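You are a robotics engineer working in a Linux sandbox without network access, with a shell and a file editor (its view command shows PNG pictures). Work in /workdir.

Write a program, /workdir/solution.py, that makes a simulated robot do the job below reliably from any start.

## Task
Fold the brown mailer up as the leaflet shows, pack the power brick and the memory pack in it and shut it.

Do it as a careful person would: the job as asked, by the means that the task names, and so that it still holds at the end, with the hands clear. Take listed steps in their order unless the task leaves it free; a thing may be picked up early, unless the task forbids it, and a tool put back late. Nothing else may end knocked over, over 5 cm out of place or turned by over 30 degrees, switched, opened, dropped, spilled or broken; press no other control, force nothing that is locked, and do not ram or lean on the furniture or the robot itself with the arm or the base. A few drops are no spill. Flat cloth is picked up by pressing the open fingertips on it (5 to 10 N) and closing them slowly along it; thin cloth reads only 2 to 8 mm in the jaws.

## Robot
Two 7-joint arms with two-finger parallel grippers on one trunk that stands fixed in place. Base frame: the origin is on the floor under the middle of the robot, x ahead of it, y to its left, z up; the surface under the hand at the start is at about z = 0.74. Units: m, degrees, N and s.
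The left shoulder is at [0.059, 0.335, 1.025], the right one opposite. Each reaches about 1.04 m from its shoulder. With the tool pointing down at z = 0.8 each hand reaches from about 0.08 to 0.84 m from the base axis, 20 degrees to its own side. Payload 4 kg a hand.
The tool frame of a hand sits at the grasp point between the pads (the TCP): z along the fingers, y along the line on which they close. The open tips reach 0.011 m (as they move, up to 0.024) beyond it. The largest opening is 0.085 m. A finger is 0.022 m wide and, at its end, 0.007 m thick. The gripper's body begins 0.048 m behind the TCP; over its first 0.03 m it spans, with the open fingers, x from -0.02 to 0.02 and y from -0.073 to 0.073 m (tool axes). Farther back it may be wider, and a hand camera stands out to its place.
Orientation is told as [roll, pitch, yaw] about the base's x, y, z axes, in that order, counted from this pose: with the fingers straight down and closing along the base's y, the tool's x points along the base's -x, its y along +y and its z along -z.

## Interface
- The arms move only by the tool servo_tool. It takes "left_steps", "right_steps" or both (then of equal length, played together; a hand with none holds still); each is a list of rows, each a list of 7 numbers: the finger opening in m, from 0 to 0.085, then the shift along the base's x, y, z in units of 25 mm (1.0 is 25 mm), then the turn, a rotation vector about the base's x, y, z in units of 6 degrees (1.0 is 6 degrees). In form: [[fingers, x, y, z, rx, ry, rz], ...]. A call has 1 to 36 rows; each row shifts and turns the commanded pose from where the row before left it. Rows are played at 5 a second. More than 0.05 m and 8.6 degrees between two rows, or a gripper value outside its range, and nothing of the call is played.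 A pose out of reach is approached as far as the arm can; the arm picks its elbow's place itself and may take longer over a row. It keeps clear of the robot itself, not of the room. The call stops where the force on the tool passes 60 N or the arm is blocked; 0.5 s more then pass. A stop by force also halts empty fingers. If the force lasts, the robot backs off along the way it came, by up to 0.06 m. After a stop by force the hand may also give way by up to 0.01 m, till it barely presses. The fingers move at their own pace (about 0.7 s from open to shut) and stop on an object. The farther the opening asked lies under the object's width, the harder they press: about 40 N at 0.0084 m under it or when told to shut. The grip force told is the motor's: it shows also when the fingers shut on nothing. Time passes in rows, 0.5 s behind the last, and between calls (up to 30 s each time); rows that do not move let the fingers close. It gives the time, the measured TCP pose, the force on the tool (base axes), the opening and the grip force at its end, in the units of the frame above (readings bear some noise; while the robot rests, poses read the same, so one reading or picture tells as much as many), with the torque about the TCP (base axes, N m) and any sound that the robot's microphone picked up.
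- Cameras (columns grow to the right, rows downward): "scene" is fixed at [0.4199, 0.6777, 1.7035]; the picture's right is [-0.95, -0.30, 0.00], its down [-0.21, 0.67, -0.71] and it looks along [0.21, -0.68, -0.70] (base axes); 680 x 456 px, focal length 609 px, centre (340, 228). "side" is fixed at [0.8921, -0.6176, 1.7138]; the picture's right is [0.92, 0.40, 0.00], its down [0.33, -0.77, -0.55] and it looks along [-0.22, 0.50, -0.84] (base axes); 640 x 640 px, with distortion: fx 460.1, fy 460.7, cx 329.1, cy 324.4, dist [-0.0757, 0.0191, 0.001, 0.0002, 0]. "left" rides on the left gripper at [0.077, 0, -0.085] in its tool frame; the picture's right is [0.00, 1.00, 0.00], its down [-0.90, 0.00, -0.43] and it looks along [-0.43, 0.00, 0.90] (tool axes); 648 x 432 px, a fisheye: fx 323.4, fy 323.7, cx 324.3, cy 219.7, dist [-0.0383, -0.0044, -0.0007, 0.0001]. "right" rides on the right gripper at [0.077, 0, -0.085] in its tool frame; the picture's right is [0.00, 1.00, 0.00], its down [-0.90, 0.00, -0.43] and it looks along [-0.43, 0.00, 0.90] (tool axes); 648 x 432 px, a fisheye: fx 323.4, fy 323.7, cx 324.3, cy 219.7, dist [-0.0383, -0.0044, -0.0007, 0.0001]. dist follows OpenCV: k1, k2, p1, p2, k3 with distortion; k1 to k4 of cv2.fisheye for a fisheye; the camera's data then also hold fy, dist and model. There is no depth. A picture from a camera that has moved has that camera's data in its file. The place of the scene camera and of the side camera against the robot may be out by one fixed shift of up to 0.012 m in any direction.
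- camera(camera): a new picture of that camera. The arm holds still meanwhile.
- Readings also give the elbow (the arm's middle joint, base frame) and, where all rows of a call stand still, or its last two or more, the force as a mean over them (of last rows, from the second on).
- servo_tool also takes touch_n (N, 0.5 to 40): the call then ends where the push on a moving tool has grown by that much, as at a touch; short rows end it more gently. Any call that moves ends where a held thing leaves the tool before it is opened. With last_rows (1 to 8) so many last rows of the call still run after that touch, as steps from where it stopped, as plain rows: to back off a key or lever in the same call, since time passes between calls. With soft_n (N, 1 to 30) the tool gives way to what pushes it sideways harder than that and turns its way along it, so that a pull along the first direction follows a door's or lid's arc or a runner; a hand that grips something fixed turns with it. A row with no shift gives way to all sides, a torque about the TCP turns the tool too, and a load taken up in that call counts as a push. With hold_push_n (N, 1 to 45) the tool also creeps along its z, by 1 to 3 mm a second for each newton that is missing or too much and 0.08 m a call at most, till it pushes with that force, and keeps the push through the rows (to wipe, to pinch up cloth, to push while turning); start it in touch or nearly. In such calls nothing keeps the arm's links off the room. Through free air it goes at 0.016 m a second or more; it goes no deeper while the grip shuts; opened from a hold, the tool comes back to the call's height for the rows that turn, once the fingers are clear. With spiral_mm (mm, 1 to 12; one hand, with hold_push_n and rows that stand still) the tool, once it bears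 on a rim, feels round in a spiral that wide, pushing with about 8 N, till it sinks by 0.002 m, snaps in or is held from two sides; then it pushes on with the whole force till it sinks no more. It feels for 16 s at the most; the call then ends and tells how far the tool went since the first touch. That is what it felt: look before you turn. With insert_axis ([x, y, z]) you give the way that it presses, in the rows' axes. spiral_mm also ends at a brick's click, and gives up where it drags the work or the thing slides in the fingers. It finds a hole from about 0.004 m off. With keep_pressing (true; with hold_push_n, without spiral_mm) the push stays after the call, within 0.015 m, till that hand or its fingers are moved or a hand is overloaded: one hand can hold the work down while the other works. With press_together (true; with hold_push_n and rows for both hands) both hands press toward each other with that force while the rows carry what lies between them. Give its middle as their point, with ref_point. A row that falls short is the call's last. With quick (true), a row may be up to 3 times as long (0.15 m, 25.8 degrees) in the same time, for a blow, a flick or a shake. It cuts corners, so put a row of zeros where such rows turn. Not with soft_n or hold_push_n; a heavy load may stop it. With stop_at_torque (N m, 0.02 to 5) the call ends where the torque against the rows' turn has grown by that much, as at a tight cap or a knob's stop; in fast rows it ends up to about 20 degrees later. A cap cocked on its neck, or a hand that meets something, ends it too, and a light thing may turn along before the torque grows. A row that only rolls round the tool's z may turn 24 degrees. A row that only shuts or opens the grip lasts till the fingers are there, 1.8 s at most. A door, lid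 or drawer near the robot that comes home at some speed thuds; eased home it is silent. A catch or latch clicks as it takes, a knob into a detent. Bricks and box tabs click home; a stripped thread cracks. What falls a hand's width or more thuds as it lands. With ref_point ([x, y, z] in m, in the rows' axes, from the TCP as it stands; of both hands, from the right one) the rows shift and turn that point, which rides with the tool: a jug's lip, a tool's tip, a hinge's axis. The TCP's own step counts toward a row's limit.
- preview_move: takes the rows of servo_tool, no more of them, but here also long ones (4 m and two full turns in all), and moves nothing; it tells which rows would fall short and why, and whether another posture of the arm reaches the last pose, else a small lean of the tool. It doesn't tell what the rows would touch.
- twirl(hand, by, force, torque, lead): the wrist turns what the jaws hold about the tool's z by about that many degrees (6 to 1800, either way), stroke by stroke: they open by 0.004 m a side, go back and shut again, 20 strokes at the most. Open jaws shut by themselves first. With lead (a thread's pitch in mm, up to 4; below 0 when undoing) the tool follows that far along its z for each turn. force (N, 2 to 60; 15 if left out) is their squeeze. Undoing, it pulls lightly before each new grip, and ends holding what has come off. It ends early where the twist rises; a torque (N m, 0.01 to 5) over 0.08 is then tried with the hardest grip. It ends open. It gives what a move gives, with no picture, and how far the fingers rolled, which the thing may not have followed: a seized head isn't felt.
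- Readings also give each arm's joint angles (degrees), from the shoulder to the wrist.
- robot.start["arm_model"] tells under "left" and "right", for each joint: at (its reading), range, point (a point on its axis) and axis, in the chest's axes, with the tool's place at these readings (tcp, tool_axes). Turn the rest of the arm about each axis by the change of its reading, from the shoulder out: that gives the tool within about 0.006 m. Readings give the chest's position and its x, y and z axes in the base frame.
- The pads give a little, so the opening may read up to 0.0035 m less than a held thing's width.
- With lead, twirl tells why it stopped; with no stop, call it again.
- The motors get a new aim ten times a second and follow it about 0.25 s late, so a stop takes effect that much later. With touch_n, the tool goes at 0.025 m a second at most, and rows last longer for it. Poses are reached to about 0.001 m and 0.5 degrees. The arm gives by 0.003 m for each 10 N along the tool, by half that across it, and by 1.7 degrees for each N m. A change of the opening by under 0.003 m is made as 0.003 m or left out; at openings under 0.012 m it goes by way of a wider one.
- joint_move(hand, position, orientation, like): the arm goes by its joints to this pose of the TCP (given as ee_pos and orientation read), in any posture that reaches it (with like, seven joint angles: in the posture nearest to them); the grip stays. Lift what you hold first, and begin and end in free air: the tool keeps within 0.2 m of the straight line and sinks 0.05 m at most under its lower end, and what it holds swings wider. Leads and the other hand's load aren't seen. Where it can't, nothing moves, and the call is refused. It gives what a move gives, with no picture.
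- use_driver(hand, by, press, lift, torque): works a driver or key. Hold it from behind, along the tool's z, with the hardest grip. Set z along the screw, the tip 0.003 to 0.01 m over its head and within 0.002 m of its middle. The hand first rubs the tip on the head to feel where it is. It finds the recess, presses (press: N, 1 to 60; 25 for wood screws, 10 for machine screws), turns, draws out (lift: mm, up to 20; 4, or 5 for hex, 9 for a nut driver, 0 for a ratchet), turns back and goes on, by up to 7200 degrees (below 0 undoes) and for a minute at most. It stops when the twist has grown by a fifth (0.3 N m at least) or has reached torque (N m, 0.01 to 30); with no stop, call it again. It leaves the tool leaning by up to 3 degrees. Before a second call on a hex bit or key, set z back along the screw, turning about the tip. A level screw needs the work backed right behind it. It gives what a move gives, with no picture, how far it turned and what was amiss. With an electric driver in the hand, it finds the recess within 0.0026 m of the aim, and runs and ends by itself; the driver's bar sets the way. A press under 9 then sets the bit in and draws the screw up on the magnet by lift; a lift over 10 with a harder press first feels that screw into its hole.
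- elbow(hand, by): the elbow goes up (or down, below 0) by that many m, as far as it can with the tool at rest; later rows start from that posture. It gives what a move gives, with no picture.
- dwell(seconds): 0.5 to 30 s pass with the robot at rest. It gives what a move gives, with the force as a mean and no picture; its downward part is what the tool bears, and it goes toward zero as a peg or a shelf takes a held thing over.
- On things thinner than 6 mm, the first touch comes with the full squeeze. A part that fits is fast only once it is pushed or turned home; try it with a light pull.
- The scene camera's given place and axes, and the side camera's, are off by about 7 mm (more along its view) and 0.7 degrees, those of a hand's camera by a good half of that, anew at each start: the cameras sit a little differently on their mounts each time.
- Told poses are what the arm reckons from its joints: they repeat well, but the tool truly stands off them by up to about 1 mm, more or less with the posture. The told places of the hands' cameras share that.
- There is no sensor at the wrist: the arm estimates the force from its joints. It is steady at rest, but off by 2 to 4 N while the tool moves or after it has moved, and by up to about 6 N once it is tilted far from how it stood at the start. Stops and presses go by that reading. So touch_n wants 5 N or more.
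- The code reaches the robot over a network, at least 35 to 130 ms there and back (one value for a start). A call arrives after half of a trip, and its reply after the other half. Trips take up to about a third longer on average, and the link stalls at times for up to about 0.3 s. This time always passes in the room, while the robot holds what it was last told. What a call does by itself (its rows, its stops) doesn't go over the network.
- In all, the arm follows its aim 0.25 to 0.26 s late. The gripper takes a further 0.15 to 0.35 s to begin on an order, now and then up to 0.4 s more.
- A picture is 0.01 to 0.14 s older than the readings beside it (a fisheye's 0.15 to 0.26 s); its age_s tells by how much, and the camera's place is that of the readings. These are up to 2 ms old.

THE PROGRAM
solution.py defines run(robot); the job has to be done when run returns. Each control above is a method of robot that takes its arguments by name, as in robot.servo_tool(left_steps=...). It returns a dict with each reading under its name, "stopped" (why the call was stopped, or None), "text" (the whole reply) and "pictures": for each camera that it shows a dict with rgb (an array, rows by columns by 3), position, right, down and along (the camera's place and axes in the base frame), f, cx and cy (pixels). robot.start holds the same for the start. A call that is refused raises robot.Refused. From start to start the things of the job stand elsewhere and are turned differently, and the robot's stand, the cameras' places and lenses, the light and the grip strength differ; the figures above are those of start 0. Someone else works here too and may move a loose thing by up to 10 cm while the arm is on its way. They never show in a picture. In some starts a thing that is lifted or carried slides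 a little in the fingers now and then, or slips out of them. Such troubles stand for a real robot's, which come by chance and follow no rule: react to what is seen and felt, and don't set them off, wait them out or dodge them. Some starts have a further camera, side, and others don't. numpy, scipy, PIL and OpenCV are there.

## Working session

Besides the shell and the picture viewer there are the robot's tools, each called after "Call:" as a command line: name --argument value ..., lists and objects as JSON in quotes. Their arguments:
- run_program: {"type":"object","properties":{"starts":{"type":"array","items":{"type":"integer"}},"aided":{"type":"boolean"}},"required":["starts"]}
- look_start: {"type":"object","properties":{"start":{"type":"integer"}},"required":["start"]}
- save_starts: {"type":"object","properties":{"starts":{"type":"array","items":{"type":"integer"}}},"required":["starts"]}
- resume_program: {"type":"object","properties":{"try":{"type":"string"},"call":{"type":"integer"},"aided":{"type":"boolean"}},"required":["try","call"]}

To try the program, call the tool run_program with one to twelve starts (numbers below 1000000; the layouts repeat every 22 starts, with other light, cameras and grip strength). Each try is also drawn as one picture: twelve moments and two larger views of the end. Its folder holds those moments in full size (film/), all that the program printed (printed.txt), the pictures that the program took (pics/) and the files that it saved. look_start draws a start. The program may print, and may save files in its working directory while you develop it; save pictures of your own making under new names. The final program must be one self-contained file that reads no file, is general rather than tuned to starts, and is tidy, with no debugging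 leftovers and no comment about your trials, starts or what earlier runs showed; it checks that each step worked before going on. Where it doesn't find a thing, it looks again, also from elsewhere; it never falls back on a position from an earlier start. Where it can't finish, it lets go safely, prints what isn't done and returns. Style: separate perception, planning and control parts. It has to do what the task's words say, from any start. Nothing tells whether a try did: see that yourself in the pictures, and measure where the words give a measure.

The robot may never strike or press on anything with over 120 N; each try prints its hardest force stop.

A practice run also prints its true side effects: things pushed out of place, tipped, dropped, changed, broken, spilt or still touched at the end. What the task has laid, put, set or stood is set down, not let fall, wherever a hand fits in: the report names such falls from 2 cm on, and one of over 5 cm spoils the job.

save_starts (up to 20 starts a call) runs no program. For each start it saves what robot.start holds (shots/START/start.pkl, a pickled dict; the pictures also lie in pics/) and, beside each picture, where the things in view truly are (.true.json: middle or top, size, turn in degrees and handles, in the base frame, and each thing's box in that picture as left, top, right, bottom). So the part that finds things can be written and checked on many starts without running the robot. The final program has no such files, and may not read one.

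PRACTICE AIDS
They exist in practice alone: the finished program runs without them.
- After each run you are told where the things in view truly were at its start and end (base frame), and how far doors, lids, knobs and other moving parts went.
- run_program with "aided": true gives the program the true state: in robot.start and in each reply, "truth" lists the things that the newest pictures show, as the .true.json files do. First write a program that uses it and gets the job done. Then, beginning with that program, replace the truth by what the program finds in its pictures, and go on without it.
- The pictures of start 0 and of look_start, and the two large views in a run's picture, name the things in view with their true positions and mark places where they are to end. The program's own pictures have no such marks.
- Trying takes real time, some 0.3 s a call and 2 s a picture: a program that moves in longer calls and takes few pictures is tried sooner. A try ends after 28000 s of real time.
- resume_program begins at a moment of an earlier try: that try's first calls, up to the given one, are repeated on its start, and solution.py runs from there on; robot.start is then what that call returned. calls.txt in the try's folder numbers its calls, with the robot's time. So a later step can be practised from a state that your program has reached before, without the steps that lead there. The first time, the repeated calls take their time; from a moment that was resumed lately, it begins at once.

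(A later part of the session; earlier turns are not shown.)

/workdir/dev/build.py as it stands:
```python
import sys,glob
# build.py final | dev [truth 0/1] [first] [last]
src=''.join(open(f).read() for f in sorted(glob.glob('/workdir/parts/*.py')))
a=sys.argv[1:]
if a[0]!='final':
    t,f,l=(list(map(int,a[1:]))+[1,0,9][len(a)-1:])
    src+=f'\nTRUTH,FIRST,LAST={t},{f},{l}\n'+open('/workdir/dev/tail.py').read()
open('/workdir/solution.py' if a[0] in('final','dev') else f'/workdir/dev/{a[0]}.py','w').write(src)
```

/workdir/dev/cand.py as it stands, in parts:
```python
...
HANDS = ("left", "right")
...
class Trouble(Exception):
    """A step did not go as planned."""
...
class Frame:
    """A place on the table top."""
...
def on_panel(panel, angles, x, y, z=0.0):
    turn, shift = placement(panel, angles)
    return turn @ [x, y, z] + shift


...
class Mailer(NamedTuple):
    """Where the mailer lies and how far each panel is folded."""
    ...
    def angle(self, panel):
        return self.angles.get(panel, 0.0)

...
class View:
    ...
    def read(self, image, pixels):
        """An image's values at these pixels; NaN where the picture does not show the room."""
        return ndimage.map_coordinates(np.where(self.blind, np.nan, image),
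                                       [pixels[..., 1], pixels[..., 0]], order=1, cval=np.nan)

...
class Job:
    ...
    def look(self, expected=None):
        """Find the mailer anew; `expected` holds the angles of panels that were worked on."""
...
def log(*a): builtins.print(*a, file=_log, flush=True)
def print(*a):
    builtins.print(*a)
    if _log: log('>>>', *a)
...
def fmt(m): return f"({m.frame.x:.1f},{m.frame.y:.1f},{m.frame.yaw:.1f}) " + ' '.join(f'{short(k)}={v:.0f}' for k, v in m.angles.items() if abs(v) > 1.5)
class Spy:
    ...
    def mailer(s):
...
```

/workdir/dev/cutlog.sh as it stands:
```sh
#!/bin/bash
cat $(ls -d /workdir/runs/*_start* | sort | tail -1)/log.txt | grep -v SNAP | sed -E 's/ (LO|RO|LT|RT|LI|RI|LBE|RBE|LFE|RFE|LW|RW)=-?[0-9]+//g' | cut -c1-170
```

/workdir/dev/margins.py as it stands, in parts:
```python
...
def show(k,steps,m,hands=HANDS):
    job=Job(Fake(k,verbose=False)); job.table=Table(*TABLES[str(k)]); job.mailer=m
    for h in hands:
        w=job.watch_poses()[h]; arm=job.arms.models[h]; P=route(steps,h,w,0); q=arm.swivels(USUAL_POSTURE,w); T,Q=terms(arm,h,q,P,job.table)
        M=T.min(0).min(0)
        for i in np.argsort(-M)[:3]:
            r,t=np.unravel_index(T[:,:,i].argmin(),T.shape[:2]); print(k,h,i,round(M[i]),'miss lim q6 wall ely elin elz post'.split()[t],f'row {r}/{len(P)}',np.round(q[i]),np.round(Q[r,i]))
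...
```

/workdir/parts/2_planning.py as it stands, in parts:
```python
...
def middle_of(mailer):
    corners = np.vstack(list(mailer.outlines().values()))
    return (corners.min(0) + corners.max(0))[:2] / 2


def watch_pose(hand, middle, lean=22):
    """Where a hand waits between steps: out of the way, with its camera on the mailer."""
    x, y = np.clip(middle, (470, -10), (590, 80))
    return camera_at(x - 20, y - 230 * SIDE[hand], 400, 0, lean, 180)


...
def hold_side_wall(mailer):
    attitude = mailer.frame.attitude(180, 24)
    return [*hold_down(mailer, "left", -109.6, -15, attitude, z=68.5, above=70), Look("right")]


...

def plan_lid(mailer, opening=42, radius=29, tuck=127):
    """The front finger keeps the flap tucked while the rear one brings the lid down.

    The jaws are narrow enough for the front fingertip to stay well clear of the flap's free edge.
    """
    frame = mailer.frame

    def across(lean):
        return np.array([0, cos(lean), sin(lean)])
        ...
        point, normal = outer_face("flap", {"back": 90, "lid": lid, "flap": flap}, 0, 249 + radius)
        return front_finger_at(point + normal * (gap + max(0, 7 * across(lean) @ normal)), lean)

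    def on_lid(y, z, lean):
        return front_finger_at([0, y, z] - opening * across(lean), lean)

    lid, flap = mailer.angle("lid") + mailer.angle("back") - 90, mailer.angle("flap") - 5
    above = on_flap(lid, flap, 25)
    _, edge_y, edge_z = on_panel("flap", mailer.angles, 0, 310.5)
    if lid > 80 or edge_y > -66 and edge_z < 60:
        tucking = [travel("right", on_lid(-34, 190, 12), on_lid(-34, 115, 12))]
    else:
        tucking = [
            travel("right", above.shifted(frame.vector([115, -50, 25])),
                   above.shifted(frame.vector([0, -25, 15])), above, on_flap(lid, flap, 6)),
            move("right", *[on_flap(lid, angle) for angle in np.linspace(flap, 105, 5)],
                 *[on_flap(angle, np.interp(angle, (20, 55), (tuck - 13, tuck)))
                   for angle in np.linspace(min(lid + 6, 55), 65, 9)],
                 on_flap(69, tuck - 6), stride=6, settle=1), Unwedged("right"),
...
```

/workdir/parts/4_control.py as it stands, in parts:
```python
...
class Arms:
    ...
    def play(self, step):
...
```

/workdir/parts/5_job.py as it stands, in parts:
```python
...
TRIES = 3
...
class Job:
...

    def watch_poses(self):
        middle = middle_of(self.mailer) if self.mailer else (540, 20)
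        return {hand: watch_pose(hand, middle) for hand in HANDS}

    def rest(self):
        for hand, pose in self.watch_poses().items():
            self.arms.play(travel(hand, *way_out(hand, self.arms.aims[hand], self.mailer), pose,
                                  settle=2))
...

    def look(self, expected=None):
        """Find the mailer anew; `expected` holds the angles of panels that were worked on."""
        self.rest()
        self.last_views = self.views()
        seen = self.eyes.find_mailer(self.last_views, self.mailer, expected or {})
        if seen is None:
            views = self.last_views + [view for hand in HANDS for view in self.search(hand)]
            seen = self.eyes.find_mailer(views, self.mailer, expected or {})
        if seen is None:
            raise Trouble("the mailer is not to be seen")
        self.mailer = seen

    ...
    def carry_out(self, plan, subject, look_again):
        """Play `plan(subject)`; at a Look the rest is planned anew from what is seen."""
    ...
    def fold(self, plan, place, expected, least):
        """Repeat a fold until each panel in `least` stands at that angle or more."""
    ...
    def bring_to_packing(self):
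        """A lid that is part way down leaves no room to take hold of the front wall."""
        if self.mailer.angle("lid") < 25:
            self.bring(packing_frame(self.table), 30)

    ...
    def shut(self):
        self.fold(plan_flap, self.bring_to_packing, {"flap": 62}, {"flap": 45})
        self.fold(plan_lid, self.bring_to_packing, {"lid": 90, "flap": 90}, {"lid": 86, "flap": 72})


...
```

```bash
cd /workdir && sed -n '/^def camera_at/,/^BLANK_MIDDLE/p' parts/2_planning.py; tail -62 runs/102_start154/calls.txt | head -14 | tr '\n' ';'; cat > dev/lid_exp4.py <<'E'
FULL = {'front': 90, 'back': 88, **{f'{h} {p}': a for h in HANDS for p, a in (('front ear', 90), ('back ear', 90), ('outer', 90), ('top', 92), ('inner', 87), ('wing', 91))}}
def run(robot):
    spy, job = setup2(robot, '102_start154')
    t = true_mailer(spy); log('TRUE', fmt(t))
    job.mailer = Mailer(Frame(570.9, 36.4, -89.9), dict(FULL, flap=60))
    for step in plan_lid(job.mailer):
        if isinstance(step, Look): snap(spy, 'right'); continue
        job.arms.play(step)
    job.look({"lid": 90, "flap": 90})
E
bash dev/exp.sh 2 < dev/lid_exp4.py
```

```text
def camera_at(x, y, height, heading, lean, toward):
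    attitude = BASE.attitude(heading, lean, toward)
    return Pose(BASE.point([x, y, height]) - attitude @ CAMERA_PLACE, attitude)


def middle_of(mailer):
    corners = np.vstack(list(mailer.outlines().values()))
    return (corners.min(0) + corners.max(0))[:2] / 2


def watch_pose(hand, middle, lean=22):
    """Where a hand waits between steps: out of the way, with its camera on the mailer."""
    x, y = np.clip(middle, (470, -10), (590, 80))
    return camera_at(x - 20, y - 230 * SIDE[hand], 400, 0, lean, 180)


def way_out(hand, pose, mailer):
    """Poses that take a low hand clear of the standing lid, on its way to where it waits."""
    if mailer is None or pose.point[2] > TABLE_TOP + 320:
        return []
    x, y, z = mailer.frame.local(pose.point)
    if mailer.angle("back") > 20 and abs(wrap(mailer.frame.yaw + 90)) < 45:
        x = SIDE[hand] * max(SIDE[hand] * x, 230)
    return [pose._replace(point=mailer.frame.point((x, y, max(z, 190))))]


def search_poses(hand):
    """Views of the far and outer parts of the table."""
    return [camera_at(640, -300 * SIDE[hand], 420, 0, 38, 180)]


def calibration_poses(hand, middle):
    """Views of the flat blank from round about, which show how the camera sits on the hand."""
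    (x, y), side = np.clip(middle, (450, -100), (620, 150)), SIDE[hand]
    return [camera_at(x, y - 70 * side, 380, 90 * side, 15, -90 * side),
            camera_at(x - 130, y - 70 * side, 340, 170 * side, 0, 0),
            camera_at(x - 20, y - 170 * side, 320, -80 * side, 0, 0)]


# ======================================================================================
# Planning: sliding the flat blank between two fingertips
# ======================================================================================

BLANK_MIDDLE = np.array([0.0, 60.0, 0.0])
400 1011.1 s servo_tool;401 1011.9 s servo_tool;402 1013.2 s servo_tool;403 1014.3 s servo_tool;404 1019.5 s servo_tool;405 1027.2 s servo_tool;406 1028.8 s servo_tool;407 1028.8 s camera;408 1028.9 s camera;409 1033.1 s joint_move;410 1037.9 s servo_tool;411 1039.6 s servo_tool;412 1041.0 s servo_tool;413 1042.1 s servo_tool;
```

Call:
resume_program --try "102_start154" --call 408 --aided true

```text
start 154: the program ran to its end; ended at 1080 s after 23 calls; force stops 0; side effects: none; picture: runs/103_start154/film.png
truly, at the start (base frame, m): brown mailer middle [0.594, -0.115, 0.741], turned -87.0 degrees; power brick middle [0.768, 0.203, 0.752], turned 158.0 degrees; brown mailer inside top [0.598, -0.114, 0.743], turned -87.0 degrees; memory pack middle [0.815, -0.488, 0.749], turned 138.0 degrees; brown mailer right inner wall middle [0.604, -0.326, 0.741], turned to 0.0 degrees (shut 90.0, open 0.0); brown mailer right wall top middle [0.602, -0.289, 0.741], turned to 0.0 degrees (shut 90.0, open 0.0); brown mailer right front ear middle [0.506, -0.246, 0.741], turned to -0.0 degrees (shut 90.0, open 0.0); brown mailer right outer wall middle [0.6, -0.252, 0.741], turned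 to 0.0 degrees (shut 90.0, open 0.0); brown mailer right back ear middle [0.694, -0.238, 0.741], turned to 0.0 degrees (shut 90.0, open 0.0); brown mailer front wall middle [0.499, -0.119, 0.741], turned to 0.0 degrees (shut 90.0, open 0.0); brown mailer right lid wing middle [0.789, -0.223, 0.741], turned to 0.0 degrees (shut 90.0, open 0.0); brown mailer back wall middle [0.69, -0.11, 0.741], turned to -0.0 degrees (shut 90.0, open 0.0)
truly, at the end (base frame, m): brown mailer middle [0.569, 0.033, 0.741], turned -90.0 degrees; power brick middle [0.577, 0.052, 0.755], turned -179.0 degrees; brown mailer inside top [0.573, 0.033, 0.743], turned -90.0 degrees; memory pack middle [0.58, -0.019, 0.752], turned -174.0 degrees; brown mailer right wall top middle [0.57, -0.067, 0.809], turned to 92.8 degrees (shut 90.0, open 0.0); brown mailer left wall top middle [0.569, 0.133, 0.809], turned to 92.9 degrees (shut 90.0, open 0.0); brown mailer right front ear middle [0.535, -0.068, 0.775], turned to 89.5 degrees (shut 90.0, open 0.0); brown mailer right lid wing middle [0.57, -0.058, 0.782], turned to 91.8 degrees (shut 90.0, open 0.0); brown mailer right outer wall middle [0.57, -0.071, 0.776], turned to 89.6 degrees (shut 90.0, open 0.0); brown mailer left lid wing middle [0.569, 0.125, 0.782], turned to 89.1 degrees (shut 90.0, open 0.0); brown mailer left outer wall middle [0.569, 0.136, 0.776], turned to 89.6 degrees (shut 90.0, open 0.0); brown mailer right inner wall middle [0.57, -0.064, 0.776], turned to 86.6 degrees (shut 90.0, open 0.0); brown mailer left inner wall middle [0.569, 0.129, 0.776], turned to 86.5 degrees (shut 90.0, open 0.0); brown mailer right back ear middle [0.603, -0.067, 0.774], turned to 89.6 degrees (shut 90.0, open 0.0); brown mailer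 left back ear middle [0.602, 0.133, 0.774], turned to 89.6 degrees (shut 90.0, open 0.0); brown mailer lid middle [0.569, 0.033, 0.808], turned to 90.7 degrees (shut 90.0, open 0.0)
truly, parts that move: brown mailer right inner wall turns from 90 (shut) to 0 (open) degrees: 0 at the start, 0 to 109.1 on the way, 86.6 at the end; brown mailer right wall top turns from 90 (shut) to 0 (open) degrees: 0 at the start, 0 to 98.6 on the way, 92.8 at the end; brown mailer right front ear turns from 90 (shut) to 0 (open) degrees: -0 at the start, -0.7 to 152.6 on the way, 89.5 at the end; brown mailer right outer wall turns from 90 (shut) to 0 (open) degrees: 0 at the start, 0 to 93.4 on the way, 89.6 at the end; brown mailer right back ear turns from 90 (shut) to 0 (open) degrees: 0 at the start, -1.1 to 146.6 on the way, 89.6 at the end; brown mailer front wall turns from 90 (shut) to 0 (open) degrees: 0 at the start, 0 to 134.5 on the way, 89.2 at the end; brown mailer right lid wing turns from 90 (shut) to 0 (open) degrees: 0 at the start, 0 to 159 on the way, 91.8 at the end; brown mailer back wall turns from 90 (shut) to 0 (open) degrees: -0 at the start, -0 to 137 on the way, 91.1 at the end
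```

```bash
cd /workdir; bash dev/cutlog.sh; tail -54 runs/102_start154/calls.txt | head -22 | tr '\n' ';'
```

```text
TRUE (572.0,33.0,-89.0) flap=61
[4] 1036s servo L21(-113,-16,81) f[1,1,0] g0 e396 | (572.3,33.2,-89.4) front=91 back=89 flap=61
[5] 1038s servo L6(-113,-15,65) f[1,-1,9] g0 e394 | 
[6] 1039s servo L5(-113,-15,65) f[-1,-5,24] g0 e398 | 
[7] 1041s servo L3(-113,-15,65) f[1,1,23] g0 e399 | 
[9] 1046s servo R23(-2,70,220) f[0,-1,0] g42 e-179 | 
[10] 1054s servo R36(-4,-24,107) f[1,-3,6] g44 e-172 | back=91 lid=53 flap=117
[11] 1055s servo R4(-4,-30,94) f[0,-2,4] g44 e-150 | lid=62 flap=114
[12] 1056s servo R5(-4,-46,89) f[2,0,3] g42 e-156 | (571.1,32.6,-90.0) front=89 lid=71 flap=103
   ! stopped in row 4 (right hand): the held thing left the tool; the commanded pose is now the measured one
[13] 1058s servo L3(-116,-24,36) f[4,1,1] g0 e396 | 
[14] 1058s servo R2(-4,-50,87) f[1,-1,4] g42 e-163 | (569.1,32.6,-90.0) lid=74 flap=102
[15] 1060s servo R5(-4,-55,63) f[1,-1,3] g42 e-170 | lid=91 flap=89
[16] 1065s dwell | 
[17] 1067s servo R7(-4,-55,187) f[0,-2,0] g42 e-198 | (569.4,32.7,-89.7)
[18] 1068s servo L3(-117,-22,56) f[2,2,-1] g0 e395 | 
[19] 1069s servo L3(-116,-22,137) f[1,1,-2] g0 e390 | 
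[20] 1074s servo L23(-234,-46,270) f[0,0,-2] g0 e373 | (569.1,32.6,-90.0)
[21] 1080s servo R25(226,-47,270) f[0,-2,-1] g0 e-356 | (569.3,32.7,-90.0)
  look (569.3,32.7,-90.0) front=89 back=91 lid=91 flap=89 q0.99 ERR [-0.9 +3.3 +0.1] lid+8
408 1028.9 s camera;409 1033.1 s joint_move;410 1037.9 s servo_tool;411 1039.6 s servo_tool;412 1041.0 s servo_tool;413 1042.1 s servo_tool;414 1042.2 s camera;415 1047.4 s servo_tool;416 1055.4 s servo_tool;417 1056.6 s servo_tool;418 1058.3 s servo_tool;419 1059.4 s servo_tool;420 1060.2 s servo_tool;421 1061.7 s servo_tool;422 1066.2 s dwell;423 1068.3 s servo_tool;424 1069.5 s servo_tool;425 1070.6 s servo_tool;426 1075.8 s servo_tool;427 1081.3 s servo_tool;428 1081.4 s camera;429 1081.5 s camera;
```

```bash
cd /workdir && python - <<'E'
p='parts/2_planning.py'; s=open(p).read()
s=s.replace('"left", -109.6, -15, attitude, z=68.5','"left", -108, -15, attitude, z=68.5')
s=s.replace('''def plan_lid(''','''def tucked_in(mailer):
    """Whether the flap's free edge is down behind the front wall."""
    _, y, z = on_panel("flap", mailer.angles, 0, 310.5)
    return y > -70 and z < 60


def plan_lid(''')
s=s.replace('''    _, edge_y, edge_z = on_panel("flap", mailer.angles, 0, 310.5)
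    if lid > 80 or edge_y > -66 and edge_z < 60:
''','''    if lid > 80 or tucked_in(mailer):
''')
open(p,'w').write(s)
p='parts/5_job.py'; s=open(p).read()
s=s.replace('''    def watch_poses(self):
        middle = middle_of(self.mailer) if self.mailer else (540, 20)
        return {hand: watch_pose(hand, middle) for hand in HANDS}

    def rest(self):
        for hand, pose in self.watch_poses().items():
''','''    def watch_poses(self, nearer=0):
        x, y = middle_of(self.mailer) if self.mailer else (540, 20)
        return {hand: watch_pose(hand, (x - nearer, y)) for hand in HANDS}

    def rest(self, nearer=0):
        for hand, pose in self.watch_poses(nearer).items():
''')
s=s.replace('''    def look(self, expected=None):
        """Find the mailer anew; `expected` holds the angles of panels that were worked on."""
        self.rest()
''','''    def look(self, expected=None, nearer=0):
        """Find the mailer anew; `expected` holds the angles of panels that were worked on."""
        self.rest(nearer)
''')
s=s.replace('''        self.fold(plan_flap, self.bring_to_packing, {"flap": 62}, {"flap": 45})
        self.fold(plan_lid, self.bring_to_packing, {"lid": 90, "flap": 90}, {"lid": 86, "flap": 72})
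''','''        """The lid is checked from the front, where a flap that was left outside would show."""
        self.fold(plan_flap, self.bring_to_packing, {"flap": 62}, {"flap": 45})
        for _ in range(TRIES + 1):
            self.bring_to_packing()
            self.carry_out(plan_lid, self.mailer, self.check_mailer)
            self.look({"lid": 90, "flap": 90}, nearer=90)
            if self.mailer.angle("lid") >= 86 and tucked_in(self.mailer):
                return
        raise Trouble("the lid did not stay shut")
''')
open(p,'w').write(s)
E
cat > dev/lid_exp5.py <<'E'
FULL = {'front': 90, 'back': 88, **{f'{h} {p}': a for h in HANDS for p, a in (('front ear', 90), ('back ear', 90), ('outer', 90), ('top', 92), ('inner', 87), ('wing', 91))}}
def run(robot):
    spy, job = setup2(robot, RUN)
    t = true_mailer(spy); log('TRUE', fmt(t))
    job.mailer = Mailer(Frame(*POSE), dict(FULL, **ANGLES))
    if LOOK: job.look({"lid": 90, "flap": 90}, nearer=90); log('SEEN', fmt(job.mailer), tucked_in(job.mailer))
    job.shut(); log('SEEN', fmt(job.mailer), tucked_in(job.mailer))
E
(cat dev/lid_exp5.py; echo 'RUN, POSE, ANGLES, LOOK = "102_start154", (570.9, 36.4, -89.9), {"flap": 60}, 0') | bash dev/exp.sh 2
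```

```text
(no output)
```

Call:
resume_program --try "102_start154" --call 408 --aided true

```text
start 154: the program ran to its end; ended at 1084 s after 24 calls; force stops 0; side effects: none; picture: runs/104_start154/film.png
truly, at the start (base frame, m): brown mailer middle [0.594, -0.115, 0.741], turned -87.0 degrees; power brick middle [0.768, 0.203, 0.752], turned 158.0 degrees; brown mailer inside top [0.598, -0.114, 0.743], turned -87.0 degrees; memory pack middle [0.815, -0.488, 0.749], turned 138.0 degrees; brown mailer right inner wall middle [0.604, -0.326, 0.741], turned to 0.0 degrees (shut 90.0, open 0.0); brown mailer right wall top middle [0.602, -0.289, 0.741], turned to 0.0 degrees (shut 90.0, open 0.0); brown mailer right front ear middle [0.506, -0.246, 0.741], turned to -0.0 degrees (shut 90.0, open 0.0); brown mailer right outer wall middle [0.6, -0.252, 0.741], turned to 0.0 degrees (shut 90.0, open 0.0); brown mailer right back ear middle [0.694, -0.238, 0.741], turned to 0.0 degrees (shut 90.0, open 0.0); brown mailer front wall middle [0.499, -0.119, 0.741], turned to 0.0 degrees (shut 90.0, open 0.0); brown mailer right lid wing middle [0.789, -0.223, 0.741], turned to 0.0 degrees (shut 90.0, open 0.0); brown mailer back wall middle [0.69, -0.11, 0.741], turned to -0.0 degrees (shut 90.0, open 0.0)
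truly, at the end (base frame, m): brown mailer middle [0.572, 0.033, 0.741], turned -90.0 degrees; power brick middle [0.579, 0.052, 0.755], turned -179.0 degrees; brown mailer inside top [0.576, 0.033, 0.743], turned -90.0 degrees; memory pack middle [0.584, -0.018, 0.752], turned -174.0 degrees; brown mailer right wall top middle [0.573, -0.067, 0.809], turned to 92.7 degrees (shut 90.0, open 0.0); brown mailer left wall top middle [0.571, 0.133, 0.809], turned to 92.9 degrees (shut 90.0, open 0.0); brown mailer right outer wall middle [0.573, -0.071, 0.776], turned to 89.6 degrees (shut 90.0, open 0.0); brown mailer right lid wing middle [0.573, -0.058, 0.782], turned to 91.9 degrees (shut 90.0, open 0.0); brown mailer left lid wing middle [0.572, 0.125, 0.782], turned to 89.1 degrees (shut 90.0, open 0.0); brown mailer left outer wall middle [0.571, 0.136, 0.776], turned to 89.6 degrees (shut 90.0, open 0.0); brown mailer right inner wall middle [0.573, -0.064, 0.776], turned to 86.7 degrees (shut 90.0, open 0.0); brown mailer left inner wall middle [0.571, 0.129, 0.776], turned to 86.5 degrees (shut 90.0, open 0.0); brown mailer lid middle [0.572, 0.033, 0.807], turned to 90.8 degrees (shut 90.0, open 0.0); brown mailer front wall middle [0.51, 0.032, 0.775], turned to 89.2 degrees (shut 90.0, open 0.0); brown mailer tuck flap middle [0.513, 0.032, 0.775], turned to 88.8 degrees (shut 90.0, open 0.0); brown mailer back wall middle [0.633, 0.033, 0.776], turned to 91.1 degrees (shut 90.0, open 0.0)
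truly, parts that move: brown mailer right inner wall turns from 90 (shut) to 0 (open) degrees: 0 at the start, 0 to 86.7 on the way, 86.7 at the end; brown mailer right wall top turns from 90 (shut) to 0 (open) degrees: 0 at the start, 0 to 92.9 on the way, 92.7 at the end; brown mailer right front ear turns from 90 (shut) to 0 (open) degrees: -0 at the start, -0 to 89.6 on the way, 89.5 at the end; brown mailer right outer wall turns from 90 (shut) to 0 (open) degrees: 0 at the start, 0 to 89.6 on the way, 89.6 at the end; brown mailer right back ear turns from 90 (shut) to 0 (open) degrees: 0 at the start, 0 to 0 on the way, 0 at the end; brown mailer front wall turns from 90 (shut) to 0 (open) degrees: 0 at the start, 0 to 90.6 on the way, 89.2 at the end; brown mailer right lid wing turns from 90 (shut) to 0 (open) degrees: 0 at the start, 0 to 91.9 on the way, 91.9 at the end; brown mailer back wall turns from 90 (shut) to 0 (open) degrees: -0 at the start, -0 to 91.1 on the way, 91.1 at the end
```

```bash
cd /workdir; bash dev/cutlog.sh; (cat dev/lid_exp5.py; echo 'RUN, POSE, ANGLES, LOOK = "094_start139", (567.4, 36.9, -91.4), {"flap": 60}, 1') | bash dev/exp.sh 2
```

```text
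TRUE (572.0,33.0,-89.0) flap=61
== plan_lid {} {'left': (None, 100), 'right': ([-1, 12, -28, 102, 19, 49, -35], 46)}
[4] 1035s joint R0(224,-54,269) f[0,-1,-1] g0 e-339 | (572.0,33.0,-89.0) flap=61
[5] 1040s servo L21(-111,-16,81) f[2,2,-1] g0 e395 | (572.3,33.2,-89.4) front=91 back=89
[6] 1042s servo L6(-112,-15,66) f[1,-2,10] g0 e394 | 
[7] 1043s servo L4(-110,-15,66) f[0,-3,25] g0 e398 | 
[8] 1044s servo L3(-111,-15,66) f[0,1,25] g0 e398 | 
  unmoved True [-1.4 +3.2 -0.5]
[10] 1050s servo R23(-3,69,220) f[0,-1,0] g42 e-154 | 
[11] 1057s servo R36(-4,-25,106) f[2,-3,5] g44 e-134 | back=91 lid=54 flap=116
[12] 1059s servo R4(-4,-30,93) f[-1,-3,5] g45 e-123 | lid=63 flap=113
[13] 1060s servo R5(-3,-46,89) f[1,1,2] g43 e-136 | (571.8,32.6,-90.0) front=89 lid=71 flap=103
   ! stopped in row 4 (right hand): the held thing left the tool; the commanded pose is now the measured one
[14] 1062s servo L3(-113,-16,65) f[-1,1,22] g0 e403 | 
[15] 1063s servo R2(-4,-51,88) f[1,0,3] g43 e-146 | lid=74 flap=102
[16] 1064s servo R5(-4,-58,63) f[1,0,2] g42 e-151 | lid=91 flap=89
[17] 1069s dwell | 
[18] 1071s servo R7(-4,-58,187) f[1,-1,0] g42 e-183 | (572.2,32.7,-89.5)
[19] 1072s servo L4(-112,-15,85) f[2,2,-1] g0 e399 | 
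[20] 1073s servo L3(-113,-15,165) f[1,0,-2] g0 e395 | 
[21] 1078s servo L23(-234,-138,270) f[2,1,0] g0 e311 | (571.8,32.6,-90.0)
[22] 1084s servo R25(225,-142,270) f[0,0,2] g0 e-336 | (572.1,32.9,-89.5)
  look (572.2,32.8,-89.5) front=89 back=91 lid=91 flap=89 q0.94 ERR [-2.9 +3.2 -0.2] lid+7 flap-11
SEEN (569.3,36.0,-89.7) front=90 back=90 flap=78 lid=98 True
```

Call:
resume_program --try "094_start139" --call 438 --aided true

```text
start 139: the program ran to its end; ended at 1134 s after 24 calls; force stops 0; side effects: none; picture: runs/105_start139/film.png
truly, at the start (base frame, m): brown mailer middle [0.597, -0.017, 0.741], turned -84.0 degrees; power brick middle [0.829, 0.24, 0.752], turned 134.0 degrees; brown mailer inside top [0.601, -0.016, 0.743], turned -84.0 degrees; memory pack middle [0.737, -0.381, 0.749], turned -16.0 degrees; brown mailer right front ear middle [0.516, -0.153, 0.741], turned to -0.0 degrees (shut 90.0, open 0.0); brown mailer right wall top middle [0.615, -0.19, 0.741], turned to 0.0 degrees (shut 90.0, open 0.0); brown mailer right inner wall middle [0.619, -0.227, 0.741], turned to 0.0 degrees (shut 90.0, open 0.0); brown mailer right outer wall middle [0.611, -0.153, 0.741], turned to 0.0 degrees (shut 90.0, open 0.0); brown mailer front wall middle [0.502, -0.026, 0.741], turned to 0.0 degrees (shut 90.0, open 0.0); brown mailer right back ear middle [0.704, -0.134, 0.741], turned to 0.0 degrees (shut 90.0, open 0.0); brown mailer back wall middle [0.692, -0.007, 0.741], turned to -0.0 degrees (shut 90.0, open 0.0); brown mailer left front ear middle [0.49, 0.101, 0.741], turned to -0.0 degrees (shut 90.0, open 0.0); brown mailer right lid wing middle [0.798, -0.114, 0.741], turned to 0.0 degrees (shut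 90.0, open 0.0); brown mailer left outer wall middle [0.583, 0.12, 0.741], turned to 0.0 degrees (shut 90.0, open 0.0); brown mailer lid middle [0.785, 0.003, 0.741], turned to -0.0 degrees (shut 90.0, open 0.0); brown mailer left back ear middle [0.677, 0.12, 0.741], turned to 0.0 degrees (shut 90.0, open 0.0)
truly, at the end (base frame, m): brown mailer middle [0.554, 0.032, 0.741], turned -95.0 degrees; power brick middle [0.563, 0.049, 0.755], turned 175.0 degrees; brown mailer inside top [0.558, 0.031, 0.743], turned -95.0 degrees; memory pack middle [0.559, -0.023, 0.752], turned -1.0 degrees; brown mailer right wall top middle [0.545, -0.068, 0.81], turned to 90.3 degrees (shut 90.0, open 0.0); brown mailer left wall top middle [0.563, 0.132, 0.809], turned to 92.8 degrees (shut 90.0, open 0.0); brown mailer right outer wall middle [0.545, -0.071, 0.776], turned to 89.6 degrees (shut 90.0, open 0.0); brown mailer right lid wing middle [0.546, -0.059, 0.782], turned to 91.9 degrees (shut 90.0, open 0.0); brown mailer right inner wall middle [0.545, -0.064, 0.776], turned to 89.1 degrees (shut 90.0, open 0.0); brown mailer left lid wing middle [0.562, 0.123, 0.782], turned to 91.3 degrees (shut 90.0, open 0.0); brown mailer left outer wall middle [0.563, 0.135, 0.776], turned to 89.6 degrees (shut 90.0, open 0.0); brown mailer left inner wall middle [0.562, 0.128, 0.776], turned to 86.5 degrees (shut 90.0, open 0.0); brown mailer front wall middle [0.492, 0.037, 0.775], turned to 89.2 degrees (shut 90.0, open 0.0); brown mailer lid middle [0.554, 0.032, 0.807], turned to 90.9 degrees (shut 90.0, open 0.0); brown mailer tuck flap middle [0.495, 0.037, 0.775], turned to 88.7 degrees (shut 90.0, open 0.0); brown mailer back wall middle [0.614, 0.027, 0.776], turned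 to 91.1 degrees (shut 90.0, open 0.0)
truly, parts that move: brown mailer right front ear turns from 90 (shut) to 0 (open) degrees: -0 at the start, -0 to 89.6 on the way, 89.6 at the end; brown mailer right wall top turns from 90 (shut) to 0 (open) degrees: 0 at the start, 0 to 90.9 on the way, 90.3 at the end; brown mailer right inner wall turns from 90 (shut) to 0 (open) degrees: 0 at the start, 0 to 89.1 on the way, 89.1 at the end; brown mailer right outer wall turns from 90 (shut) to 0 (open) degrees: 0 at the start, 0 to 89.6 on the way, 89.6 at the end; brown mailer front wall turns from 90 (shut) to 0 (open) degrees: 0 at the start, 0 to 90.6 on the way, 89.2 at the end; brown mailer right back ear turns from 90 (shut) to 0 (open) degrees: 0 at the start, 0 to 0 on the way, 0 at the end; brown mailer back wall turns from 90 (shut) to 0 (open) degrees: -0 at the start, -0 to 91.1 on the way, 91.1 at the end; brown mailer left front ear turns from 90 (shut) to 0 (open) degrees: -0 at the start, -0 to 90 on the way, 89.6 at the end
```

```bash
cd /workdir; bash dev/cutlog.sh
```

```text
TRUE (553.8,32.0,-94.9) front=91 back=91 lid=35 flap=67
[4] 1086s servo L6(-224,-144,270) f[-2,0,1] g0 e306 | (553.8,32.0,-94.9) front=91 back=91 lid=35 flap=67
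[5] 1088s servo R6(235,-105,269) f[0,-2,-1] g0 e-337 | 
  look (553.8,32.0,-94.9) front=91 back=91 lid=35 flap=67 q0.89 ERR [-1.4 +1.0 -0.2] 
SEEN (552.4,33.0,-95.1) front=92 back=90 flap=68 lid=35 False
== plan_lid {} {'left': (None, 91), 'right': (None, 38)}
[8] 1096s servo L20(-109,-16,81) f[0,2,0] g0 e403 | 
[9] 1098s servo L6(-107,-16,67) f[-1,-1,12] g0 e404 | 
[10] 1099s servo L4(-107,-16,67) f[-1,-3,24] g0 e406 | 
[11] 1100s servo L3(-108,-16,67) f[-1,0,25] g0 e409 | 
  unmoved True [-1.4 +1.0 -0.2]
[13] 1106s servo R24(-1,-19,177) f[0,-2,0] g42 e-169 | (554.0,32.0,-94.9) front=90
[14] 1111s servo R21(-1,-31,92) f[1,-4,4] g42 e-107 | back=89 lid=68 flap=110
[15] 1112s servo R5(-1,-53,88) f[-1,0,2] g42 e-127 | front=89 back=91 lid=74 flap=102
[16] 1114s servo R5(-1,-58,63) f[2,0,2] g42 e-134 | (554.0,31.8,-95.0) lid=91 flap=89
[17] 1119s dwell | 
[18] 1121s servo R7(-1,-59,187) f[0,-2,-2] g42 e-171 | 
[19] 1122s servo L4(-109,-16,87) f[-2,2,0] g0 e413 | 
[20] 1123s servo L3(-108,-17,168) f[-1,2,0] g0 e405 | 
[21] 1128s servo L22(-218,-155,270) f[-2,0,-1] g0 e280 | 
[22] 1134s servo R26(241,-113,269) f[-1,-1,-2] g0 e-340 | 
  look (554.0,31.8,-95.0) front=89 back=91 lid=91 flap=89 q0.95 ERR [-0.9 +1.1 -0.4] lid+7 flap-10
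SEEN (553.1,32.9,-95.4) front=90 back=90 flap=79 lid=98 True
```

```bash
cd /workdir && python dev/build.py final && wc -l solution.py && awk 'length>100' solution.py | wc -l && python -c "import solution; print('ok', hasattr(solution,'run'))" && grep -n -i -E "truth|open\(|pickle|imwrite|debug|start [0-9]|trial" solution.py | head -20; ls
```

```text
2251 solution.py
0
ok True
577:        def displacements(trial):
578:            rim = rim_of(build(trial[:-1]))
581:                       * shown.normals, 1) + trial[-1] * shown.against_table
644:    trials = [mailer] + [mailer.folded({panel: angle}) for angle in range(0, 111, 6)]
645:    return max(trials, key=lambda trial: agreement(views, trial)
646:               - 8 * abs(trial.angle(panel) - mailer.angle(panel)))
dev
parts
parts_bak_054
parts_bak_068
parts_bak_070
parts_bak_078
parts_bak_088
parts_bak_094
pics
runs
shots
solution.py
start0
view
```

Call:
run_program --starts '[160,161,162,163,164,165,166,167,168,169,170,171]'

```text
start 160: the program ran to its end; ended at 1114 s after 445 calls; force stops 0; side effects: none; picture: runs/106_start160/film.png
truly, at the start (base frame, m): brown mailer middle [0.483, 0.045, 0.741], turned -122.0 degrees; power brick middle [0.698, 0.312, 0.752], turned 180.0 degrees; brown mailer inside top [0.486, 0.042, 0.743], turned -122.0 degrees; memory pack middle [0.569, -0.351, 0.749], turned 84.0 degrees; brown mailer left front ear middle [0.47, 0.203, 0.741], turned to -0.0 degrees (shut 90.0, open 0.0); brown mailer left outer wall middle [0.555, 0.161, 0.741], turned to 0.0 degrees (shut 90.0, open 0.0); brown mailer left wall top middle [0.575, 0.193, 0.741], turned to 0.0 degrees (shut 90.0, open 0.0); brown mailer left inner wall middle [0.595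, 0.224, 0.741], turned to 0.0 degrees (shut 90.0, open 0.0); brown mailer right wall top middle [0.39, -0.104, 0.741], turned to 0.0 degrees (shut 90.0, open 0.0); brown mailer right back ear middle [0.495, -0.113, 0.741], turned to 0.0 degrees (shut 90.0, open 0.0); brown mailer right outer wall middle [0.41, -0.072, 0.741], turned to 0.0 degrees (shut 90.0, open 0.0); brown mailer right inner wall middle [0.371, -0.135, 0.741], turned to 0.0 degrees (shut 90.0, open 0.0); brown mailer front wall middle [0.402, 0.095, 0.741], turned to 0.0 degrees (shut 90.0, open 0.0); brown mailer right lid wing middle [0.582, -0.156, 0.741], turned to 0.0 degrees (shut 90.0, open 0.0); brown mailer left back ear middle [0.63, 0.103, 0.741], turned to 0.0 degrees (shut 90.0, open 0.0); brown mailer right front ear middle [0.335, -0.014, 0.741], turned to -0.0 degrees (shut 90.0, open 0.0)
truly, at the end (base frame, m): brown mailer middle [0.551, 0.034, 0.741], turned -90.0 degrees; power brick middle [0.557, 0.051, 0.755], turned -1.0 degrees; brown mailer inside top [0.555, 0.034, 0.743], turned -90.0 degrees; memory pack middle [0.563, -0.019, 0.752], turned -175.0 degrees; brown mailer right wall top middle [0.551, -0.066, 0.81], turned to 89.6 degrees (shut 90.0, open 0.0); brown mailer left wall top middle [0.551, 0.135, 0.809], turned to 92.6 degrees (shut 90.0, open 0.0); brown mailer right front ear middle [0.517, -0.066, 0.775], turned to 89.5 degrees (shut 90.0, open 0.0); brown mailer left front ear middle [0.517, 0.134, 0.775], turned to 89.5 degrees (shut 90.0, open 0.0); brown mailer right lid wing middle [0.552, -0.057, 0.782], turned to 91.0 degrees (shut 90.0, open 0.0); brown mailer right outer wall middle [0.551, -0.069, 0.776], turned to 89.6 degrees (shut 90.0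, open 0.0); brown mailer left lid wing middle [0.552, 0.126, 0.782], turned to 90.5 degrees (shut 90.0, open 0.0); brown mailer left outer wall middle [0.551, 0.138, 0.776], turned to 89.6 degrees (shut 90.0, open 0.0); brown mailer right inner wall middle [0.551, -0.062, 0.776], turned to 89.8 degrees (shut 90.0, open 0.0); brown mailer left inner wall middle [0.551, 0.131, 0.776], turned to 86.8 degrees (shut 90.0, open 0.0); brown mailer left back ear middle [0.584, 0.134, 0.774], turned to 89.6 degrees (shut 90.0, open 0.0); brown mailer lid middle [0.552, 0.034, 0.808], turned to 90.4 degrees (shut 90.0, open 0.0)
truly, parts that move: brown mailer left front ear turns from 90 (shut) to 0 (open) degrees: -0 at the start, -2.3 to 148.8 on the way, 89.5 at the end; brown mailer left outer wall turns from 90 (shut) to 0 (open) degrees: 0 at the start, -0.1 to 90.4 on the way, 89.6 at the end; brown mailer left wall top turns from 90 (shut) to 0 (open) degrees: 0 at the start, 0 to 99.3 on the way, 92.6 at the end; brown mailer left inner wall turns from 90 (shut) to 0 (open) degrees: 0 at the start, 0 to 109.7 on the way, 86.8 at the end; brown mailer right wall top turns from 90 (shut) to 0 (open) degrees: 0 at the start, 0 to 98.2 on the way, 89.6 at the end; brown mailer right back ear turns from 90 (shut) to 0 (open) degrees: 0 at the start, -1.1 to 146.5 on the way, 89.6 at the end; brown mailer right outer wall turns from 90 (shut) to 0 (open) degrees: 0 at the start, 0 to 92.8 on the way, 89.6 at the end; brown mailer right inner wall turns from 90 (shut) to 0 (open) degrees: 0 at the start, 0 to 110 on the way, 89.8 at the end
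Trying again: the right hand does not hold what it should
The mailer is folded, packed and shut.

start 161: the program ran to its end; ended at 1084 s after 423 calls; force stops 0; side effects: none; picture: runs/106_start161/film.png
truly, at the start (base frame, m): brown mailer middle [0.597, -0.016, 0.741], turned -84.0 degrees; power brick middle [0.829, 0.24, 0.752], turned 134.0 degrees; brown mailer inside top [0.601, -0.016, 0.743], turned -84.0 degrees; memory pack middle [0.737, -0.381, 0.749], turned -16.0 degrees; brown mailer right inner wall middle [0.619, -0.227, 0.741], turned to 0.0 degrees (shut 90.0, open 0.0); brown mailer right front ear middle [0.516, -0.153, 0.741], turned to -0.0 degrees (shut 90.0, open 0.0); brown mailer right wall top middle [0.615, -0.19, 0.741], turned to 0.0 degrees (shut 90.0, open 0.0); brown mailer right outer wall middle [0.611, -0.153, 0.741], turned to 0.0 degrees (shut 90.0, open 0.0); brown mailer right back ear middle [0.704, -0.133, 0.741], turned to 0.0 degrees (shut 90.0, open 0.0); brown mailer front wall middle [0.502, -0.026, 0.741], turned to 0.0 degrees (shut 90.0, open 0.0); brown mailer right lid wing middle [0.798, -0.113, 0.741], turned to 0.0 degrees (shut 90.0, open 0.0); brown mailer back wall middle [0.692, -0.006, 0.741], turned to -0.0 degrees (shut 90.0, open 0.0)
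truly, at the end (base frame, m): brown mailer middle [0.566, 0.033, 0.741], turned -92.0 degrees; power brick middle [0.571, 0.051, 0.755], turned 0.0 degrees; brown mailer inside top [0.57, 0.033, 0.743], turned -92.0 degrees; memory pack middle [0.575, -0.022, 0.752], turned 3.0 degrees; brown mailer right wall top middle [0.563, -0.067, 0.809], turned to 90.4 degrees (shut 90.0, open 0.0); brown mailer left wall top middle [0.569, 0.133, 0.809], turned to 90.8 degrees (shut 90.0, open 0.0); brown mailer left front ear middle [0.535, 0.134, 0.775], turned to 89.5 degrees (shut 90.0, open 0.0); brown mailer right outer wall middle [0.563, -0.071, 0.776], turned to 89.6 degrees (shut 90.0, open 0.0); brown mailer right lid wing middle [0.564, -0.059, 0.782], turned to 91.4 degrees (shut 90.0, open 0.0); brown mailer right inner wall middle [0.563, -0.064, 0.776], turned to 89.0 degrees (shut 90.0, open 0.0); brown mailer left outer wall middle [0.569, 0.136, 0.776], turned to 89.6 degrees (shut 90.0, open 0.0); brown mailer left lid wing middle [0.569, 0.124, 0.782], turned to 90.5 degrees (shut 90.0, open 0.0); brown mailer left inner wall middle [0.569, 0.129, 0.776], turned to 88.6 degrees (shut 90.0, open 0.0); brown mailer left back ear middle [0.602, 0.132, 0.774], turned to 89.6 degrees (shut 90.0, open 0.0); brown mailer lid middle [0.566, 0.033, 0.807], turned to 91.1 degrees (shut 90.0, open 0.0); brown mailer front wall middle [0.504, 0.034, 0.775], turned to 89.2 degrees (shut 90.0, open 0.0)
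truly, parts that move: brown mailer right inner wall turns from 90 (shut) to 0 (open) degrees: 0 at the start, 0 to 109.4 on the way, 89 at the end; brown mailer right front ear turns from 90 (shut) to 0 (open) degrees: -0 at the start, -1.1 to 146.3 on the way, 89.5 at the end; brown mailer right wall top turns from 90 (shut) to 0 (open) degrees: 0 at the start, 0 to 92.6 on the way, 90.4 at the end; brown mailer right outer wall turns from 90 (shut) to 0 (open) degrees: 0 at the start, 0 to 93.4 on the way, 89.6 at the end; brown mailer right back ear turns from 90 (shut) to 0 (open) degrees: 0 at the start, -1.1 to 145.6 on the way, 89.6 at the end; brown mailer front wall turns from 90 (shut) to 0 (open) degrees: 0 at the start, 0 to 134.8 on the way, 89.2 at the end; brown mailer right lid wing turns from 90 (shut) to 0 (open) degrees: 0 at the start, 0 to 158.3 on the way, 91.4 at the end; brown mailer back wall turns from 90 (shut) to 0 (open) degrees: -0 at the start, -0 to 136.9 on the way, 91.1 at the end
Trying again: the left hand does not hold what it should
The mailer is folded, packed and shut.

start 162: the program ran to its end; ended at 1184 s after 459 calls; force stops 0; side effects: none; picture: runs/106_start162/film.png
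truly, at the start (base frame, m): brown mailer middle [0.56, 0.138, 0.741], turned -127.0 degrees; power brick middle [0.789, 0.353, 0.752], turned 98.0 degrees; brown mailer inside top [0.563, 0.136, 0.743], turned -127.0 degrees; memory pack middle [0.716, -0.258, 0.749], turned -50.0 degrees; brown mailer right inner wall middle [0.432, -0.03, 0.741], turned to 0.0 degrees (shut 90.0, open 0.0); brown mailer right wall top middle [0.454, -0.001, 0.741], turned to 0.0 degrees (shut 90.0, open 0.0); brown mailer right outer wall middle [0.477, 0.029, 0.741], turned to 0.0 degrees (shut 90.0, open 0.0); brown mailer right back ear middle [0.558, -0.02, 0.741], turned to 0.0 degrees (shut 90.0, open 0.0); brown mailer right front ear middle [0.408, 0.094, 0.741], turned to -0.0 degrees (shut 90.0, open 0.0); brown mailer right lid wing middle [0.64, -0.07, 0.741], turned to 0.0 degrees (shut 90.0, open 0.0); brown mailer back wall middle [0.636, 0.08, 0.741], turned to -0.0 degrees (shut 90.0, open 0.0); brown mailer lid middle [0.711, 0.024, 0.741], turned to -0.0 degrees (shut 90.0, open 0.0); brown mailer front wall middle [0.484, 0.196, 0.741], turned to 0.0 degrees (shut 90.0, open 0.0)
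truly, at the end (base frame, m): brown mailer middle [0.557, 0.036, 0.741], turned -90.0 degrees; power brick middle [0.561, 0.051, 0.755], turned -179.0 degrees; brown mailer inside top [0.561, 0.036, 0.743], turned -90.0 degrees; memory pack middle [0.569, -0.019, 0.752], turned 6.0 degrees; brown mailer right wall top middle [0.558, -0.064, 0.809], turned to 90.6 degrees (shut 90.0, open 0.0); brown mailer left wall top middle [0.557, 0.136, 0.809], turned to 92.8 degrees (shut 90.0, open 0.0); brown mailer right front ear middle [0.523, -0.064, 0.775], turned to 89.5 degrees (shut 90.0, open 0.0); brown mailer left front ear middle [0.523, 0.136, 0.775], turned to 89.5 degrees (shut 90.0, open 0.0); brown mailer right outer wall middle [0.558, -0.068, 0.776], turned to 89.6 degrees (shut 90.0, open 0.0); brown mailer right lid wing middle [0.558, -0.056, 0.782], turned to 90.4 degrees (shut 90.0, open 0.0); brown mailer left outer wall middle [0.557, 0.139, 0.776], turned to 89.6 degrees (shut 90.0, open 0.0); brown mailer right inner wall middle [0.558, -0.061, 0.776], turned to 88.8 degrees (shut 90.0, open 0.0); brown mailer left lid wing middle [0.558, 0.127, 0.782], turned to 91.1 degrees (shut 90.0, open 0.0); brown mailer left inner wall middle [0.557, 0.132, 0.776], turned to 86.6 degrees (shut 90.0, open 0.0); brown mailer right back ear middle [0.591, -0.064, 0.774], turned to 89.6 degrees (shut 90.0, open 0.0); brown mailer left back ear middle [0.59, 0.136, 0.774], turned to 89.6 degrees (shut 90.0, open 0.0)
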